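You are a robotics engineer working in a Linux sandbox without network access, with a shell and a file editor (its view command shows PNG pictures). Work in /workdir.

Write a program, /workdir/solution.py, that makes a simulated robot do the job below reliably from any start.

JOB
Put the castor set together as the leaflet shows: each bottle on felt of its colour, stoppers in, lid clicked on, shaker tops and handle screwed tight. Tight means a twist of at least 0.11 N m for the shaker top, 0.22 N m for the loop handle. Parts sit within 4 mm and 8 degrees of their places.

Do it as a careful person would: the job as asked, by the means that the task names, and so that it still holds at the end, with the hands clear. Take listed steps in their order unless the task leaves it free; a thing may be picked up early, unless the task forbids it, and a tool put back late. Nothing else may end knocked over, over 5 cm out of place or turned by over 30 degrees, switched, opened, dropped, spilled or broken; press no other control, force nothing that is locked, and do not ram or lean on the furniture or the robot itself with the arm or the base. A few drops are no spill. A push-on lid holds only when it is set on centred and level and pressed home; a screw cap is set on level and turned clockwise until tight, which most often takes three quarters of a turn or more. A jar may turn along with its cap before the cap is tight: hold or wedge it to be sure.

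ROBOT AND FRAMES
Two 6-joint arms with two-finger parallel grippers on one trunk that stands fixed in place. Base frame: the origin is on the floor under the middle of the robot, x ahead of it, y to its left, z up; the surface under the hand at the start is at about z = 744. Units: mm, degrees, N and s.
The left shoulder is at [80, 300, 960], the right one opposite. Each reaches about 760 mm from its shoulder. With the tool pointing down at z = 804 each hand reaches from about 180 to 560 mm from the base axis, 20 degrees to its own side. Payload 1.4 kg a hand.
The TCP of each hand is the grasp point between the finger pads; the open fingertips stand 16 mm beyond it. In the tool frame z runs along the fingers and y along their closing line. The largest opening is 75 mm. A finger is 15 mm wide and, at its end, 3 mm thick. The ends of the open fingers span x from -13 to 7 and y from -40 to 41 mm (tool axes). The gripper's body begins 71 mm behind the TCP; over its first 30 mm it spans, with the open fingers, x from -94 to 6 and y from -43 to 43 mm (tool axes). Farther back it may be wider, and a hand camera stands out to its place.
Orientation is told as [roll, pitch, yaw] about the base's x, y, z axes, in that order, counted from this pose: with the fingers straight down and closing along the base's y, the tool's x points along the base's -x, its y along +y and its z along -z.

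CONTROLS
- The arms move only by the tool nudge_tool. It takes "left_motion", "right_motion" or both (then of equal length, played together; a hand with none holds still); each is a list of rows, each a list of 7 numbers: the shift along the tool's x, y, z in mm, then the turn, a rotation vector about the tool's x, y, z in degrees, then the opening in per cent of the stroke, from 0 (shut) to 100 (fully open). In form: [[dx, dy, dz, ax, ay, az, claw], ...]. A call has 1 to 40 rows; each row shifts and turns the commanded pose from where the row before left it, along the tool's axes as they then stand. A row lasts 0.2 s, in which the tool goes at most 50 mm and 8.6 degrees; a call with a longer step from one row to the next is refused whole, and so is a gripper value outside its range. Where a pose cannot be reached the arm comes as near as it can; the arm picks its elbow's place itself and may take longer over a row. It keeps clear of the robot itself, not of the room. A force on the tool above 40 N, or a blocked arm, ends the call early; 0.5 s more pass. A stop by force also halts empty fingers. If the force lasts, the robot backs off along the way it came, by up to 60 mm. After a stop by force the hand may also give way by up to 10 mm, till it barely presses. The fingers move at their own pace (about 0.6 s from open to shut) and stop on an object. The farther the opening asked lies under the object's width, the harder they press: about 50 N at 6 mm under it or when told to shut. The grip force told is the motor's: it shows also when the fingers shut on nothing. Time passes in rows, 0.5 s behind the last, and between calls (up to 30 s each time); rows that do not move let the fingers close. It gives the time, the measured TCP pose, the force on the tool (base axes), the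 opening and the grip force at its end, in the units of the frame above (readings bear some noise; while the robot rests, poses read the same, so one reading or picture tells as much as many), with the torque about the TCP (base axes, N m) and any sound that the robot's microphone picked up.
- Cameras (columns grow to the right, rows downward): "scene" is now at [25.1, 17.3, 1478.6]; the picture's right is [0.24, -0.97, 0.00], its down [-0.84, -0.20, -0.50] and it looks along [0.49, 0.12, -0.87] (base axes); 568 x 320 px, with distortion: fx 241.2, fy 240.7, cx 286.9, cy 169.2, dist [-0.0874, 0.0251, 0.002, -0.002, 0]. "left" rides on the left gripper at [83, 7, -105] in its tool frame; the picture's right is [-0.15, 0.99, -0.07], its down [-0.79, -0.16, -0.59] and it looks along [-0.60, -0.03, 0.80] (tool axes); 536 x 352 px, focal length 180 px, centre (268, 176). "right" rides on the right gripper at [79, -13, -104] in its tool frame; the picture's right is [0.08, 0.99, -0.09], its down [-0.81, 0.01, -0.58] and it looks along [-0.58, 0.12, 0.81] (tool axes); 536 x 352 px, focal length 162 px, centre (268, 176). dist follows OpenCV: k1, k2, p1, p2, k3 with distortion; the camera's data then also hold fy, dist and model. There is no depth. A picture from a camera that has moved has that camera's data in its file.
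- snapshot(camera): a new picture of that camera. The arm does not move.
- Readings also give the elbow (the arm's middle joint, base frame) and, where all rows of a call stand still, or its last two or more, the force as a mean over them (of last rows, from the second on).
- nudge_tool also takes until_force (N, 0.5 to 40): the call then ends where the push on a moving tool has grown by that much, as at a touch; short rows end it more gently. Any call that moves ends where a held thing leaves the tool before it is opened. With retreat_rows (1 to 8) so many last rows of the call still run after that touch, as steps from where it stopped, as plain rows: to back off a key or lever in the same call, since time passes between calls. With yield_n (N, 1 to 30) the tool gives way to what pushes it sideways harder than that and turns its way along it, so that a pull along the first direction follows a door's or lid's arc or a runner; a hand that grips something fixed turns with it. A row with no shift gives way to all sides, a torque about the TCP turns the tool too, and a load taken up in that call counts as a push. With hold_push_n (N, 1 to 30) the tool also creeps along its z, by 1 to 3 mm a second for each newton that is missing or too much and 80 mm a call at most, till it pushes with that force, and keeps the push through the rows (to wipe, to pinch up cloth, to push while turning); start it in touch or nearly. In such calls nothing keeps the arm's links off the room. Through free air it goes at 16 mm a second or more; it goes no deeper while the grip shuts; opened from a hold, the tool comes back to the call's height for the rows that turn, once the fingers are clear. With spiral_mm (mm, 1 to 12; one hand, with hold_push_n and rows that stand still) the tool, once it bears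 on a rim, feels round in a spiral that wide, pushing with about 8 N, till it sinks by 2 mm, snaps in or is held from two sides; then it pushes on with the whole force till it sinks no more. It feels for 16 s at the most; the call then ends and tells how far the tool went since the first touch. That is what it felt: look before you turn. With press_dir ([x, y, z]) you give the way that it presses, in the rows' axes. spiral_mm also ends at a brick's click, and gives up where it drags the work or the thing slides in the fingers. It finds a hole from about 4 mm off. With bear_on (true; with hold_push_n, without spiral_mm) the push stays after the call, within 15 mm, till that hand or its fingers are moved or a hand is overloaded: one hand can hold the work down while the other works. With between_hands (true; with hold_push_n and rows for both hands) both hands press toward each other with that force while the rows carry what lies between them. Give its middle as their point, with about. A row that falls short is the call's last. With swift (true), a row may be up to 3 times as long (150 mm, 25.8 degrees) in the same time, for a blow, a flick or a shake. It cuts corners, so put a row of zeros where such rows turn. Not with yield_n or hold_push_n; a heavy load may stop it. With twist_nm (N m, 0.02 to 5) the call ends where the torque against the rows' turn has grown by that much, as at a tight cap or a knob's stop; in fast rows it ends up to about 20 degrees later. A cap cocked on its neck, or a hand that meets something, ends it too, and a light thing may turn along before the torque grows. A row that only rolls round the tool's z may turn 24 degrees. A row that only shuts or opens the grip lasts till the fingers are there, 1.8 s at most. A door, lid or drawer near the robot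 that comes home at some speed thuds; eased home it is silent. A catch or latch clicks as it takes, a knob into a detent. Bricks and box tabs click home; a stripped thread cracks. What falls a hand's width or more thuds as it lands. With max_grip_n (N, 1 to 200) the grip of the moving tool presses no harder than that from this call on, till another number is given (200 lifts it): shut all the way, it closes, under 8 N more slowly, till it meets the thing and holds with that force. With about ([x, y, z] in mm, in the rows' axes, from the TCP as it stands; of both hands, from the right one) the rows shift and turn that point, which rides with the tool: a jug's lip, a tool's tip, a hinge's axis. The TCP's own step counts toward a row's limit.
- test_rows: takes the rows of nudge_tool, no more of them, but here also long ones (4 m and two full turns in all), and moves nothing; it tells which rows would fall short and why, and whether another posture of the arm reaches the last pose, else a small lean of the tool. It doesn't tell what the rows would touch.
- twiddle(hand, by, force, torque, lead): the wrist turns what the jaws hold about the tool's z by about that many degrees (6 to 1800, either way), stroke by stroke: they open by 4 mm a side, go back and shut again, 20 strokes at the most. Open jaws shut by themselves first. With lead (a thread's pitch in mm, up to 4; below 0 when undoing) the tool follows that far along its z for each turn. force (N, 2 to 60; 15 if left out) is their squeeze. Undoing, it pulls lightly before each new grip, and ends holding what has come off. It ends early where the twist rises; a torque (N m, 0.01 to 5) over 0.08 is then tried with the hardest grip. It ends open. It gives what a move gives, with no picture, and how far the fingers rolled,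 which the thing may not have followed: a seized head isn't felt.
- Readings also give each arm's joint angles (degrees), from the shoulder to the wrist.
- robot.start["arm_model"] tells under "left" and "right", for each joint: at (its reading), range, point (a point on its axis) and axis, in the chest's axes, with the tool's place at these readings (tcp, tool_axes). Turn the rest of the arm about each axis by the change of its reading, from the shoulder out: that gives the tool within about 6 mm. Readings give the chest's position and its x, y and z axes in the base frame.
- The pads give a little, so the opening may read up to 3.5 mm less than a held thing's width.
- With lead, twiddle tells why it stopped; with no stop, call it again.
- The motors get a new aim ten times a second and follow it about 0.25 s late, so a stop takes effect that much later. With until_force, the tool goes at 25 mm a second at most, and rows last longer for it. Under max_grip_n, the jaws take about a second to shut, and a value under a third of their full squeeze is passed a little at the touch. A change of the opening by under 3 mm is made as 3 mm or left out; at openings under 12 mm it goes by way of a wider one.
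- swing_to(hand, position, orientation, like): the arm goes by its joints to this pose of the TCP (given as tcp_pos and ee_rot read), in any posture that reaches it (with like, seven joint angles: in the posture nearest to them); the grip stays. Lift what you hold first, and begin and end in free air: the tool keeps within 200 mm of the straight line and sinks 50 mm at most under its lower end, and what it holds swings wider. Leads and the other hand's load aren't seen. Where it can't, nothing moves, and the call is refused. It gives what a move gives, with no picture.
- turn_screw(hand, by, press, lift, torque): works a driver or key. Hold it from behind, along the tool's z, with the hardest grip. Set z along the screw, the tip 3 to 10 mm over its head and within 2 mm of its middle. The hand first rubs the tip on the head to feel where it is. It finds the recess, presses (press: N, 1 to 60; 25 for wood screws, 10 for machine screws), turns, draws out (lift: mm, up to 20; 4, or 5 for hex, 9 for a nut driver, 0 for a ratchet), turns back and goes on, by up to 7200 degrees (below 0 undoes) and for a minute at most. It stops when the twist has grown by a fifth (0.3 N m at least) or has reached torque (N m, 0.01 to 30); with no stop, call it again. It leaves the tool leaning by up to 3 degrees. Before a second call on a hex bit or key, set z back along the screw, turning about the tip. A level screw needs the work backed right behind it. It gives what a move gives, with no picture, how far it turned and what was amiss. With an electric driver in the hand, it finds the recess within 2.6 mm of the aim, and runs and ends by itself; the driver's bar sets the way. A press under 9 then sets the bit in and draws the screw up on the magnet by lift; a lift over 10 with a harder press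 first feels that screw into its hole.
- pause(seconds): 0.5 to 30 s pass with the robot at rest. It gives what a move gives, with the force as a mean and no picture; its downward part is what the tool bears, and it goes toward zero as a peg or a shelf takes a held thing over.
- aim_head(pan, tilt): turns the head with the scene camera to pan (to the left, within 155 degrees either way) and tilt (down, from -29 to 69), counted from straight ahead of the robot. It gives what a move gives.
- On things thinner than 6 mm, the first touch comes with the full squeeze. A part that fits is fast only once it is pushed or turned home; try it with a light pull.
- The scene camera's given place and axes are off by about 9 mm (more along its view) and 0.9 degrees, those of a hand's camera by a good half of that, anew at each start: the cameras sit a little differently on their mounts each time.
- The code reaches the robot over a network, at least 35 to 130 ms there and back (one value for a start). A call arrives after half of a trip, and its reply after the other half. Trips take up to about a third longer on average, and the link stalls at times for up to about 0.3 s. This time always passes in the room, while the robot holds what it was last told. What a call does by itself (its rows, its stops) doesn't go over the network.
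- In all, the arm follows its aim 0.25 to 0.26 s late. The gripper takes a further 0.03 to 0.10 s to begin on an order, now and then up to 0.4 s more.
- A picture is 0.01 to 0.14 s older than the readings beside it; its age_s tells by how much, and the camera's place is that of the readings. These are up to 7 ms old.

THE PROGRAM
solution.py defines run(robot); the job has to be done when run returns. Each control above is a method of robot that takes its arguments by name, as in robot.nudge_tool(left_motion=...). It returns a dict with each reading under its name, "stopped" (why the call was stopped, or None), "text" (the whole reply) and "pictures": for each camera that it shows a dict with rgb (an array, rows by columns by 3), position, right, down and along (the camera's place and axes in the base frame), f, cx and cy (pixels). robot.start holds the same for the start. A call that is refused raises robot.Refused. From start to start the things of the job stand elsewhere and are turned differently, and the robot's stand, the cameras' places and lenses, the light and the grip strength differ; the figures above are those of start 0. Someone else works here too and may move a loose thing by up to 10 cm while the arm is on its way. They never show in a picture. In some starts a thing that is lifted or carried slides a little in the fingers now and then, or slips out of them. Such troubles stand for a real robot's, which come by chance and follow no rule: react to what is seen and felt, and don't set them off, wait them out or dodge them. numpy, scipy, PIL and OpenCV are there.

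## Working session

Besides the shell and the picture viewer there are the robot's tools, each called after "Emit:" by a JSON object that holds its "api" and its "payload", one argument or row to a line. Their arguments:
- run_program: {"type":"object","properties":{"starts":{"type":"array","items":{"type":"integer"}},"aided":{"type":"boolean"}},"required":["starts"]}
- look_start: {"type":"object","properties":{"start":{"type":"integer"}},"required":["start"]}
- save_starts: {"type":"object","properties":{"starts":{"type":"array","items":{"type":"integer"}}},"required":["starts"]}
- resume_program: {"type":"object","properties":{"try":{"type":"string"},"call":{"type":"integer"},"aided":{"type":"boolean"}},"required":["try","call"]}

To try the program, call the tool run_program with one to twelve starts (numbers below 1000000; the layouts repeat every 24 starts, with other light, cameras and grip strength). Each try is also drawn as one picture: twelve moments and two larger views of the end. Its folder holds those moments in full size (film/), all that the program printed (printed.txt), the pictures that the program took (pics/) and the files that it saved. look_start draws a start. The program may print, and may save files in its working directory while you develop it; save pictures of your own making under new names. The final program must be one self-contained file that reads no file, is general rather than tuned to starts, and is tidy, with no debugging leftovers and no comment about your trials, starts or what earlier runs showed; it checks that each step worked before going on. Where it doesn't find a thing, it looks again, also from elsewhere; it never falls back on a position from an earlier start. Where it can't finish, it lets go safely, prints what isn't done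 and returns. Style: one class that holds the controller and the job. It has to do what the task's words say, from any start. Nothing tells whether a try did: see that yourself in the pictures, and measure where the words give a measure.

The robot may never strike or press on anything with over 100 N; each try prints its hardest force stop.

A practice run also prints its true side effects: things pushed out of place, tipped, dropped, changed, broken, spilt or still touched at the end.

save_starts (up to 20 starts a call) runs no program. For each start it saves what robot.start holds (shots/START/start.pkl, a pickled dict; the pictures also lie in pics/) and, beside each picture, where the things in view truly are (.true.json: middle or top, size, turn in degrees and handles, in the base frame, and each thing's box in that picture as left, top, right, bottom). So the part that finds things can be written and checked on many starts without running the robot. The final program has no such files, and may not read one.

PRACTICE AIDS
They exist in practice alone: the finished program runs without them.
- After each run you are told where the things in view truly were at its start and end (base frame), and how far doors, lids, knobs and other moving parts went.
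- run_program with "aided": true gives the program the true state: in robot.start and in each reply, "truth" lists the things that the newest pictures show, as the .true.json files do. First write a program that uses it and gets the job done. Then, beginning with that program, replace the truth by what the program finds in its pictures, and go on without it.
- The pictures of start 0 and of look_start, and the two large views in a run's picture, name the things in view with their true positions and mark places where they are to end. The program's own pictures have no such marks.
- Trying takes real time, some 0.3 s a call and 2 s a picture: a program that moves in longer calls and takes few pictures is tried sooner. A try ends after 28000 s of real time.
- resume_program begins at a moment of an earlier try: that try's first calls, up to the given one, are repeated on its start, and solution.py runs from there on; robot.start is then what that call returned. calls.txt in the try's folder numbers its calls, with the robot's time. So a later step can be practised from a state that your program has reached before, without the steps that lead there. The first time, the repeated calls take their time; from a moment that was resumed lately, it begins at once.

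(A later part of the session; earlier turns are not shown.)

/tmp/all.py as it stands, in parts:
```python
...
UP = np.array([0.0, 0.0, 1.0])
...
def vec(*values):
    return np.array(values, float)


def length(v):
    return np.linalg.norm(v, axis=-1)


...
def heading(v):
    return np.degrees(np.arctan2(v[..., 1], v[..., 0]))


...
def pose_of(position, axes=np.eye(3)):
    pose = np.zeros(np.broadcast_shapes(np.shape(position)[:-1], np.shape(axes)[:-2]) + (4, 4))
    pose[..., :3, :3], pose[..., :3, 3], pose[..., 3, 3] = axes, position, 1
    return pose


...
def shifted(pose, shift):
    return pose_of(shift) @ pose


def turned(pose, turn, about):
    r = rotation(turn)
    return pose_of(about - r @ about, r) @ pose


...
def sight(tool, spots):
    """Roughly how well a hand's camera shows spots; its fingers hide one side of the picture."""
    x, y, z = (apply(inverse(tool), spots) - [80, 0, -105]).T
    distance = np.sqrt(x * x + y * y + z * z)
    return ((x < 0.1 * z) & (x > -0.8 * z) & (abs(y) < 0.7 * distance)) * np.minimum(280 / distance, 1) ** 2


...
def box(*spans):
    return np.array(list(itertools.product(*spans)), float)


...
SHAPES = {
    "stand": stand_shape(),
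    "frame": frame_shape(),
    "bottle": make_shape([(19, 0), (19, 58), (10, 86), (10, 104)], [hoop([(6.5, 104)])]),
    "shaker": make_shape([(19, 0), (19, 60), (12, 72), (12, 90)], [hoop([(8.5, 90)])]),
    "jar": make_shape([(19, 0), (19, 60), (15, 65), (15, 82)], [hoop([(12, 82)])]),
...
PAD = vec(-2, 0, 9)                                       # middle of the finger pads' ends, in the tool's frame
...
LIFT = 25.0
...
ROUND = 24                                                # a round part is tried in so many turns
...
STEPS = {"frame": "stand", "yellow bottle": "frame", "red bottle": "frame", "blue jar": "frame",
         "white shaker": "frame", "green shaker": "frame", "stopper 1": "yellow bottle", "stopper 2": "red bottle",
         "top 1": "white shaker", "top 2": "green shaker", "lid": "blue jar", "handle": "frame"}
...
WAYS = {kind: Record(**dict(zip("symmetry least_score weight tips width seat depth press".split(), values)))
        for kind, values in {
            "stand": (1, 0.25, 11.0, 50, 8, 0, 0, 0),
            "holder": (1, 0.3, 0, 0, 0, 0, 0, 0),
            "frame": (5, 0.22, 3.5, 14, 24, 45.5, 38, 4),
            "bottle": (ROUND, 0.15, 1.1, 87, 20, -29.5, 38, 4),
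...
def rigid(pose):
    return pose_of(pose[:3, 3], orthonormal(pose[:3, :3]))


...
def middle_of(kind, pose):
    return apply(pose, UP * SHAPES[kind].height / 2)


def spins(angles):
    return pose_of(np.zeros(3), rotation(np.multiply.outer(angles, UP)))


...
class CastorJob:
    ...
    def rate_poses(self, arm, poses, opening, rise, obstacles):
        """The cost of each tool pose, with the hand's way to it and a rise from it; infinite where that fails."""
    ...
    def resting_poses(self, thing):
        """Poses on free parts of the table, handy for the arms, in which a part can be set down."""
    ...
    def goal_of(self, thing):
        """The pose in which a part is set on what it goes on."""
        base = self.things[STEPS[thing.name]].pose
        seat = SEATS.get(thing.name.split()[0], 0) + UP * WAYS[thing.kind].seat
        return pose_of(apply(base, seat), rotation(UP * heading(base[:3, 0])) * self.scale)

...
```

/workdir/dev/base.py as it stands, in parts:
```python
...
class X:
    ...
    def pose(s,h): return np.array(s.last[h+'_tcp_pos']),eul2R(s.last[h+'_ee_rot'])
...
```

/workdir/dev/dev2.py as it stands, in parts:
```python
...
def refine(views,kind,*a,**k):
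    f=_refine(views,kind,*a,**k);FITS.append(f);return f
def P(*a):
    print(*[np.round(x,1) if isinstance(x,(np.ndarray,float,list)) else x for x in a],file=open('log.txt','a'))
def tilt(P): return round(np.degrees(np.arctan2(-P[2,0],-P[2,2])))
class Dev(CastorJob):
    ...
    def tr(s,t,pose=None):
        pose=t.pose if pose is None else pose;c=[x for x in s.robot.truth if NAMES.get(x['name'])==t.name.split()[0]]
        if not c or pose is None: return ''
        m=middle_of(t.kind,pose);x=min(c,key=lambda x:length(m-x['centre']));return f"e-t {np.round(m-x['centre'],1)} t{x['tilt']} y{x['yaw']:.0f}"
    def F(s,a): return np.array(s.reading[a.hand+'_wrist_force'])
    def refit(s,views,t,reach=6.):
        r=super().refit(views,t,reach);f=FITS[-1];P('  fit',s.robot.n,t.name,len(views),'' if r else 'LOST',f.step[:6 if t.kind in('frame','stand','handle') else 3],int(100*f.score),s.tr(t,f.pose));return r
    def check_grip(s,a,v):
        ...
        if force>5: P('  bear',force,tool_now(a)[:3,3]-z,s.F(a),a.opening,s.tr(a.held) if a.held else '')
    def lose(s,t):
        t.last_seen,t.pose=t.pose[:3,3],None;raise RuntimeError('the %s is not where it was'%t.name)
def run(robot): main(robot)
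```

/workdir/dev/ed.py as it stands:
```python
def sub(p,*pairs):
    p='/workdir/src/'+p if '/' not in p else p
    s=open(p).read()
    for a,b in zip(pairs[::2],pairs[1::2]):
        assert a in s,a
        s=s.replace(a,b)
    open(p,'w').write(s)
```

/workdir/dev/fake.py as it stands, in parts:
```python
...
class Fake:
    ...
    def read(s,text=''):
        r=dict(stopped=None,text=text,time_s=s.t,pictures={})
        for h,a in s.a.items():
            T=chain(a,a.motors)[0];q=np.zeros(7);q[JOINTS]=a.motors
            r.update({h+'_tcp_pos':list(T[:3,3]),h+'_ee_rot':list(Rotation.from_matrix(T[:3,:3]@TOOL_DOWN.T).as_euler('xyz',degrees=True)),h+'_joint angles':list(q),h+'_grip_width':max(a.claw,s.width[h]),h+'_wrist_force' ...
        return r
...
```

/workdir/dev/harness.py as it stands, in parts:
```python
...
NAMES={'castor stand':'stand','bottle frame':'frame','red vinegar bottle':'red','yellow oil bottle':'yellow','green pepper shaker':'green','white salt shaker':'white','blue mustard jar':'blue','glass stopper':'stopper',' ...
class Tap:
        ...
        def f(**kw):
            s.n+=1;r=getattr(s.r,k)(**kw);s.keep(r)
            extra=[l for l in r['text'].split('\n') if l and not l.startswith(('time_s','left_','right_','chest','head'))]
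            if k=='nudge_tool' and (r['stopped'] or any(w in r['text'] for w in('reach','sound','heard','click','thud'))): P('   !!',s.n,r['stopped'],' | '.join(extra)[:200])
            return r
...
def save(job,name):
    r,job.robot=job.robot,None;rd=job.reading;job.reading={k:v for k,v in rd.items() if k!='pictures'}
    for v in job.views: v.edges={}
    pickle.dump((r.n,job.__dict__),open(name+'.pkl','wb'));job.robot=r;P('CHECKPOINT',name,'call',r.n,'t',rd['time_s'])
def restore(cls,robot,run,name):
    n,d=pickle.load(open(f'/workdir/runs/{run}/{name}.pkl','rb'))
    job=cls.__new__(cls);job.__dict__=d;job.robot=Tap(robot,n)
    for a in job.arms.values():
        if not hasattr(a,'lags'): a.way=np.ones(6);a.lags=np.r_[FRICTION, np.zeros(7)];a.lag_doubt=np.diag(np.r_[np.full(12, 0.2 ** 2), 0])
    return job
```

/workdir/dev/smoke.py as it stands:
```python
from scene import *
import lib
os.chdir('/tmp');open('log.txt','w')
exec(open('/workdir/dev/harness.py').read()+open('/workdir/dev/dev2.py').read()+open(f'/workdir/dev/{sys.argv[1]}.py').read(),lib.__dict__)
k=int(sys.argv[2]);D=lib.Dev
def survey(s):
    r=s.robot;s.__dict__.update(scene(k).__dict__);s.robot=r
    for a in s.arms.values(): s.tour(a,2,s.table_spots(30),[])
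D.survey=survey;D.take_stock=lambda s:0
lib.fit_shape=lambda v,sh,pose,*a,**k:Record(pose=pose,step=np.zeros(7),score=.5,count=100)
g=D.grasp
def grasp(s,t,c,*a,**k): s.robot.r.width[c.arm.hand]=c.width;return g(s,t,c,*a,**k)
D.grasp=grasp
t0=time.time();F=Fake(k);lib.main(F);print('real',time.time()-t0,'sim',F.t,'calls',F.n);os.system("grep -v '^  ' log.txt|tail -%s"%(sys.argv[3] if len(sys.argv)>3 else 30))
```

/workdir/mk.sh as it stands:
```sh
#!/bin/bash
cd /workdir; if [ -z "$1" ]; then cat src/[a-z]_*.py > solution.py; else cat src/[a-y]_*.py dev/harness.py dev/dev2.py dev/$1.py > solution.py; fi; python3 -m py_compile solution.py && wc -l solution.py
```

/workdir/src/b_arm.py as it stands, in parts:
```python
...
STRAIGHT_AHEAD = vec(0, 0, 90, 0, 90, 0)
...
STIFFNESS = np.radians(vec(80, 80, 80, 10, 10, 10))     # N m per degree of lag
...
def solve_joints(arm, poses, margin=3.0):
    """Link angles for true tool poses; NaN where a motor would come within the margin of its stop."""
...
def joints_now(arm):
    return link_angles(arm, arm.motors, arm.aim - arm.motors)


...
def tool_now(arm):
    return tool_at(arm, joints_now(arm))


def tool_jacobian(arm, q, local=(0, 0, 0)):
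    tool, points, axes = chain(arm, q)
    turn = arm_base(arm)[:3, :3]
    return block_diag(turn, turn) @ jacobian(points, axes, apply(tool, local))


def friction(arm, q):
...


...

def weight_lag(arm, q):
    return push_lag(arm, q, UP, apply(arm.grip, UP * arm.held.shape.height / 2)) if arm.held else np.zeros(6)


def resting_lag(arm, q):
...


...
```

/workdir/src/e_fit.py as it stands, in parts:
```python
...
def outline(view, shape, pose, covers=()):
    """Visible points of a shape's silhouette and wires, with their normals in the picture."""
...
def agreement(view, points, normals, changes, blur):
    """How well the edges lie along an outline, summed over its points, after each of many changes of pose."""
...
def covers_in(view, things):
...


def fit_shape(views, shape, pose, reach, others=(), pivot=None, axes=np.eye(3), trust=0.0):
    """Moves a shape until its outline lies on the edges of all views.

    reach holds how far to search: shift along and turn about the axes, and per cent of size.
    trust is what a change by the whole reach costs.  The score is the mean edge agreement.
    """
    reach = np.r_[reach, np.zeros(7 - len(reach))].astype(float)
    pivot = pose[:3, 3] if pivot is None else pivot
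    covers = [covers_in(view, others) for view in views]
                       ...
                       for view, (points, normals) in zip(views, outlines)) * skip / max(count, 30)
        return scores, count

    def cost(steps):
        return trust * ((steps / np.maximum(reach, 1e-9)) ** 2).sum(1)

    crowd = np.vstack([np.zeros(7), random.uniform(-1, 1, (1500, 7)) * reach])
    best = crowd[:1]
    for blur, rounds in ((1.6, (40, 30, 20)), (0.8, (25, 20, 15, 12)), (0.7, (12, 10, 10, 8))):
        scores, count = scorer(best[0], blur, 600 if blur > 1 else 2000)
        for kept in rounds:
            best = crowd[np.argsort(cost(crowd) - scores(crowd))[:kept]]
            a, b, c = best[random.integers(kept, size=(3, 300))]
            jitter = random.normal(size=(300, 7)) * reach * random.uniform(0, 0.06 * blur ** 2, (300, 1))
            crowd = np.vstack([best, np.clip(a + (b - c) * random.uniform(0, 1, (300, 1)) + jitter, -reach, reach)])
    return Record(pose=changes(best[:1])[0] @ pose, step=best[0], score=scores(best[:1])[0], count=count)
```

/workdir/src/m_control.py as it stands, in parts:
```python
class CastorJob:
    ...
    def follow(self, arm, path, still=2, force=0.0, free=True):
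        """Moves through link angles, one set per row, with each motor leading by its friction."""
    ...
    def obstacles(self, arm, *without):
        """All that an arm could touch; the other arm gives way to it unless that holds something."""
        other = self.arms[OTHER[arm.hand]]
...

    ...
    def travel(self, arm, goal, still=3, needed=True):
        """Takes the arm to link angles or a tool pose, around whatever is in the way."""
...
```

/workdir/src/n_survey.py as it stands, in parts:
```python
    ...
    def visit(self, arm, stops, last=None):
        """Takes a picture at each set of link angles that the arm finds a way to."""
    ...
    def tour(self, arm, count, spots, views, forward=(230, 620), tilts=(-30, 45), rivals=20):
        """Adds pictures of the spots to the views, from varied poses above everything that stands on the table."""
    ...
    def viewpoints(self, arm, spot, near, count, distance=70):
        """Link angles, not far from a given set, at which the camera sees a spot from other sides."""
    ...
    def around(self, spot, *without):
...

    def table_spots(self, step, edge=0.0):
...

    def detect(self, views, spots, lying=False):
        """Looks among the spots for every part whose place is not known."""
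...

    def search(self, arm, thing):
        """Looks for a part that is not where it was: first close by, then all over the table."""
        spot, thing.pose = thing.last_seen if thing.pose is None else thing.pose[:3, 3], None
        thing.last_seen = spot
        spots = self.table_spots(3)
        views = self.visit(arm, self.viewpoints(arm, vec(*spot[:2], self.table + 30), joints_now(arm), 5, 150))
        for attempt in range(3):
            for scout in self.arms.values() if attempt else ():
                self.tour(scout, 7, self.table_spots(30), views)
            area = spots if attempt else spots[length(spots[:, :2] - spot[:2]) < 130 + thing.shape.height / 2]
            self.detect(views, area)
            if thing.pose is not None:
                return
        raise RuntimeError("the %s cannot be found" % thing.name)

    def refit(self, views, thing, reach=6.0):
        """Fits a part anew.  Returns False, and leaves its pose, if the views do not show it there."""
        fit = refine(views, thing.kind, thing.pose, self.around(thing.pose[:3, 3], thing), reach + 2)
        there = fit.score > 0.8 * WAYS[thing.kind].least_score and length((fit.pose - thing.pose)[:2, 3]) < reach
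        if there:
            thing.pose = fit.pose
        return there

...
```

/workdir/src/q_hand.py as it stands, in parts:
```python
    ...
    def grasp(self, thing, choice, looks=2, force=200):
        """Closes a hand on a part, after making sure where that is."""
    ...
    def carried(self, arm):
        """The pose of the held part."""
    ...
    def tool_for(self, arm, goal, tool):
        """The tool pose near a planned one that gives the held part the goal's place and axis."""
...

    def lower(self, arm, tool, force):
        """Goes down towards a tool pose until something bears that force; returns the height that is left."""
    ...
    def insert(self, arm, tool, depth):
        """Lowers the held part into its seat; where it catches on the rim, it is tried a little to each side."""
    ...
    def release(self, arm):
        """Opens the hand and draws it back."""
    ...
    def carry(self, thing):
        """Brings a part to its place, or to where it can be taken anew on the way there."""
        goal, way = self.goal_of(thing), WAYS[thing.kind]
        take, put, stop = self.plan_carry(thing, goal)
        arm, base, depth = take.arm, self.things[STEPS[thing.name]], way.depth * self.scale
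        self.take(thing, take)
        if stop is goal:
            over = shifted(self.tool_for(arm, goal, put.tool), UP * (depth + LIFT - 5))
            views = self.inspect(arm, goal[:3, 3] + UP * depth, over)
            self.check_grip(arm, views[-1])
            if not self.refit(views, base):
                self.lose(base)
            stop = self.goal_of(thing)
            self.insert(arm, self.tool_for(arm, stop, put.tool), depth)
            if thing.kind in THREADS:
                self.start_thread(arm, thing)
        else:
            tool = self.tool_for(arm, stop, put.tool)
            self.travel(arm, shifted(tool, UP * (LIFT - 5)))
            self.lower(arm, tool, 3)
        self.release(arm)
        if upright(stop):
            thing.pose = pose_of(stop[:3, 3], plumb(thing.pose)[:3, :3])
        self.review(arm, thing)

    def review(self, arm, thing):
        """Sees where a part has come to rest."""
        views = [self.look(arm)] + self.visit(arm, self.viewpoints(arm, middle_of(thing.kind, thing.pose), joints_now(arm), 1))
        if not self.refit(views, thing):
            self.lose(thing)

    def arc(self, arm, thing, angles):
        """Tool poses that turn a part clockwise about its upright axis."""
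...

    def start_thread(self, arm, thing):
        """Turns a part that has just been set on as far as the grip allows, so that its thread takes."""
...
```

```bash
cd /workdir && python3 - <<'E'
import sys;sys.path.insert(0,'/workdir/dev')
from ed import sub
sub('e_fit.py','''def fit_shape(''','''def support(view, shape, pose, others=()):
    """The mean edge agreement of a shape in one view, give or take 2 mm; None if too little of it is in sight."""
    points, normals = outline(view, shape, pose, covers_in(view, others))
    moves = pose_of(box(*[np.linspace(-2, 2, 7)] * 2, [0]) @ view.pose[:3, :3].T)
    return agreement(view, points, normals, moves, 0.75).max() / len(points) if len(points) > 20 else None


def fit_shape(''','(0.8, (25','(0.75, (25','(0.7, (12','(0.75, (12')
sub('n_survey.py','''        fit = refine(views, thing.kind, thing.pose, self.around(thing.pose[:3, 3], thing), reach + 2)
        there = fit.score > 0.8 * WAYS[thing.kind].least_score and length((fit.pose - thing.pose)[:2, 3]) < reach
''','''        others, least = self.around(thing.pose[:3, 3], thing), 0.7 * WAYS[thing.kind].least_score
        fit = refine(views, thing.kind, thing.pose, others, reach + 2)
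        fit.latest = support(views[-1], thing.shape, fit.pose, others)
        there = min(fit.score, fit.latest or 1) > least and length((fit.pose - thing.pose)[:2, 3]) < reach
''')
s=open('/workdir/src/n_survey.py').read();a=s.index('    def search');b=s.index('    def refit')
s=s[:a]+'''    def lose(self, thing):
        thing.last_seen, thing.pose, thing.done = thing.pose[:3, 3], None, False
        raise RuntimeError("the %s is not where it was" % thing.name)

    def views_about(self, arm, spot):
        spot = vec(*spot[:2], self.table + 30)
        near = np.r_[heading(spot - arm.points[0]) * np.sign(arm.axes[0, 2]), STRAIGHT_AHEAD[1:] + [20, 0, 60, 0, 0]]
        return self.visit(arm, self.viewpoints(arm, spot, near, 5, 150))

    def search(self, thing):
        """Looks for a part that is not where it was: first close by, then all over the table."""
        spots, spot = self.table_spots(3), thing.last_seen
        views = self.views_about(min(self.arms.values(), key=lambda arm: length(arm.points[0] - spot)), spot)
        for attempt in range(3):
            for arm in self.arms.values() if attempt else ():
                self.tour(arm, 8, self.table_spots(30), views)
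            self.detect(views, spots if attempt else spots[length(spots[:, :2] - spot[:2]) < 130 + thing.shape.height / 2])
            if thing.pose is not None:
                return
        raise RuntimeError("the %s cannot be found" % thing.name)

'''+s[b:]
open('/workdir/src/n_survey.py','w').write(s)
sub('b_arm.py','def weight_lag(','''def felt_twist(arm):
    """The clockwise torque (N m) about the upright through the pads, from the lag of joints that have just slid."""
    q = joints_now(arm)
    model = tool_jacobian(arm, q, PAD).T * np.r_[np.degrees([1e-3] * 3), 1, 1, 1] / STIFFNESS[:, None]
    lag = arm.aim - arm.motors - arm.way * friction(arm, q) - resting_lag(arm, q)
    likely = model * vec(4, 4, 15, 0.15, 0.15, 0.6) ** 2
    return -likely[:, 5] @ np.linalg.solve(likely @ model.T + np.diag(vec(0.3, 0.8, 0.5, 0.6, 0.5, 0.2) ** 2), lag)


def weight_lag(''')
sub('q_hand.py','''    def review(''','''    def put_away(self, arm):
        """Sets what a hand holds on a free part of the table."""
        thing = arm.held
        self.carried(arm)
        rests = np.array([rigid(pose) for pose in self.resting_poses(thing)]).reshape(-1, 1, 4, 4)
        tools = (rests @ spins(np.arange(ROUND) * 360 / ROUND) @ inverse(rigid(arm.grip))).reshape(-1, 4, 4)
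        costs = self.rate_poses(arm, tools, arm.opening + 13, LIFT, self.obstacles(arm))
        if not (costs < np.inf).any():
            raise RuntimeError("there is no free place for the %s" % thing.name)
        self.set_down(arm, tools[costs.argmin()])

    def set_down(self, arm, tool):
        self.travel(arm, shifted(tool, UP * (LIFT - 5)))
        self.lower(arm, tool, 3)
        self.release(arm)

    def review(''','''                self.start_thread(arm, thing)
        else:
            tool = self.tool_for(arm, stop, put.tool)
            self.travel(arm, shifted(tool, UP * (LIFT - 5)))
            self.lower(arm, tool, 3)
        self.release(arm)
''','''                self.start_thread(arm, thing)
            self.release(arm)
        else:
            self.set_down(arm, self.tool_for(arm, stop, put.tool))
''')
sub('/workdir/dev/dev2.py','''    def lose(s,t):
        t.last_seen,t.pose=t.pose[:3,3],None;raise RuntimeError('the %s is not where it was'%t.name)
''','''    def search(s,t): super().search(t);P(' found',t.name,s.tr(t),s.robot.n)
    def plan_stroke(s,t):
        p=super().plan_stroke(t);P(' stroke',t.name,p.arm.hand,tilt(p.tool),p.turn,p.width,s.robot.n);return p
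    def tru(s,t):
        c=[x for x in s.robot.truth if NAMES.get(x['name'])==t.name.split()[0]];return min(c,key=lambda x:length(middle_of(t.kind,t.pose)-x['centre'])) if c else dict(yaw=0,centre=[0,0,0],tilt=0)
''',"int(100*f.score),s.tr(t,f.pose)","int(100*f.score),int(100*(f.latest or 9)),s.tr(t,f.pose)")
E
cat > dev/e15.py <<'E'
def main(robot):
    s=restore(Dev,robot,'023_'+os.getcwd().split('_')[1],'green')
    for n in list(STEPS)[6:]:
        t=s.things[n];t.shape=SHAPES[t.kind]
        for i in range(4):
            try:
                if t.pose is None: s.search(t)
                s.carry(t)
                if length((t.pose-s.goal_of(t))[:3,3])<8: t.done=True;P('  => ',(t.pose-s.goal_of(t))[:3,3]);break
            except RuntimeError as e:
                P('ERR',e,s.robot.n)
                if t.pose is not None or n=='handle': save(s,'fail');return
        else: save(s,'fail');return
        if n in('green shaker','stopper 2','lid','handle'): save(s,n.split()[0])
    t=s.things['handle'];tot=0
    for k in range(16):
        p=s.plan_stroke(t);a=p.arm;s.grasp(t,p,0,25);T=s.arc(a,t,np.arange(0,p.turn+1,3.75));out=[];big=0
        for i in range(1,len(T),6):
            s.follow(a,solve_joints(a,T[i:i+6],-3),1,3,False);x=s.tru(t);w=felt_twist(a);big+=w>.35
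            out.append('%.2f/%.2f o%.0f y%d z%d'%(w,s.reading[a.hand+'_wrist_torque'][2],a.opening,x['yaw'],x['centre'][2]))
            if big>2 or w>.7: break
        P('   ',' | '.join(out),s.tru(s.things['stand'])['yaw']);t.pose=turned(t.pose,UP*(heading(tool_now(a)[:3,1])-heading(T[0][:3,1])),t.pose[:3,3]);s.release(a)
        if big>2 or w>.7: break
    save(s,'end')
E
cd dev && export OPENBLAS_NUM_THREADS=1 && sed 's/s=restore.*/s=Dev(Tap(robot));s.survey()\n    for n in list(STEPS)[:6]: s.things[n].pose=s.goal_of(s.things[n])/; s/range(16)/range(2)/' e15.py > e15s.py && python3 smoke.py e15s 0 5 && cd .. && ./mk.sh e15
```

```text
ERR the stopper 1 is not where it was 16
ERR the stopper 1 cannot be found 94
ERR the stopper 1 cannot be found 172
ERR the stopper 1 cannot be found 250
CHECKPOINT fail call 250 t 568.1
real 56.53264045715332 sim 568.1999999999957 calls 250
1801 solution.py
```

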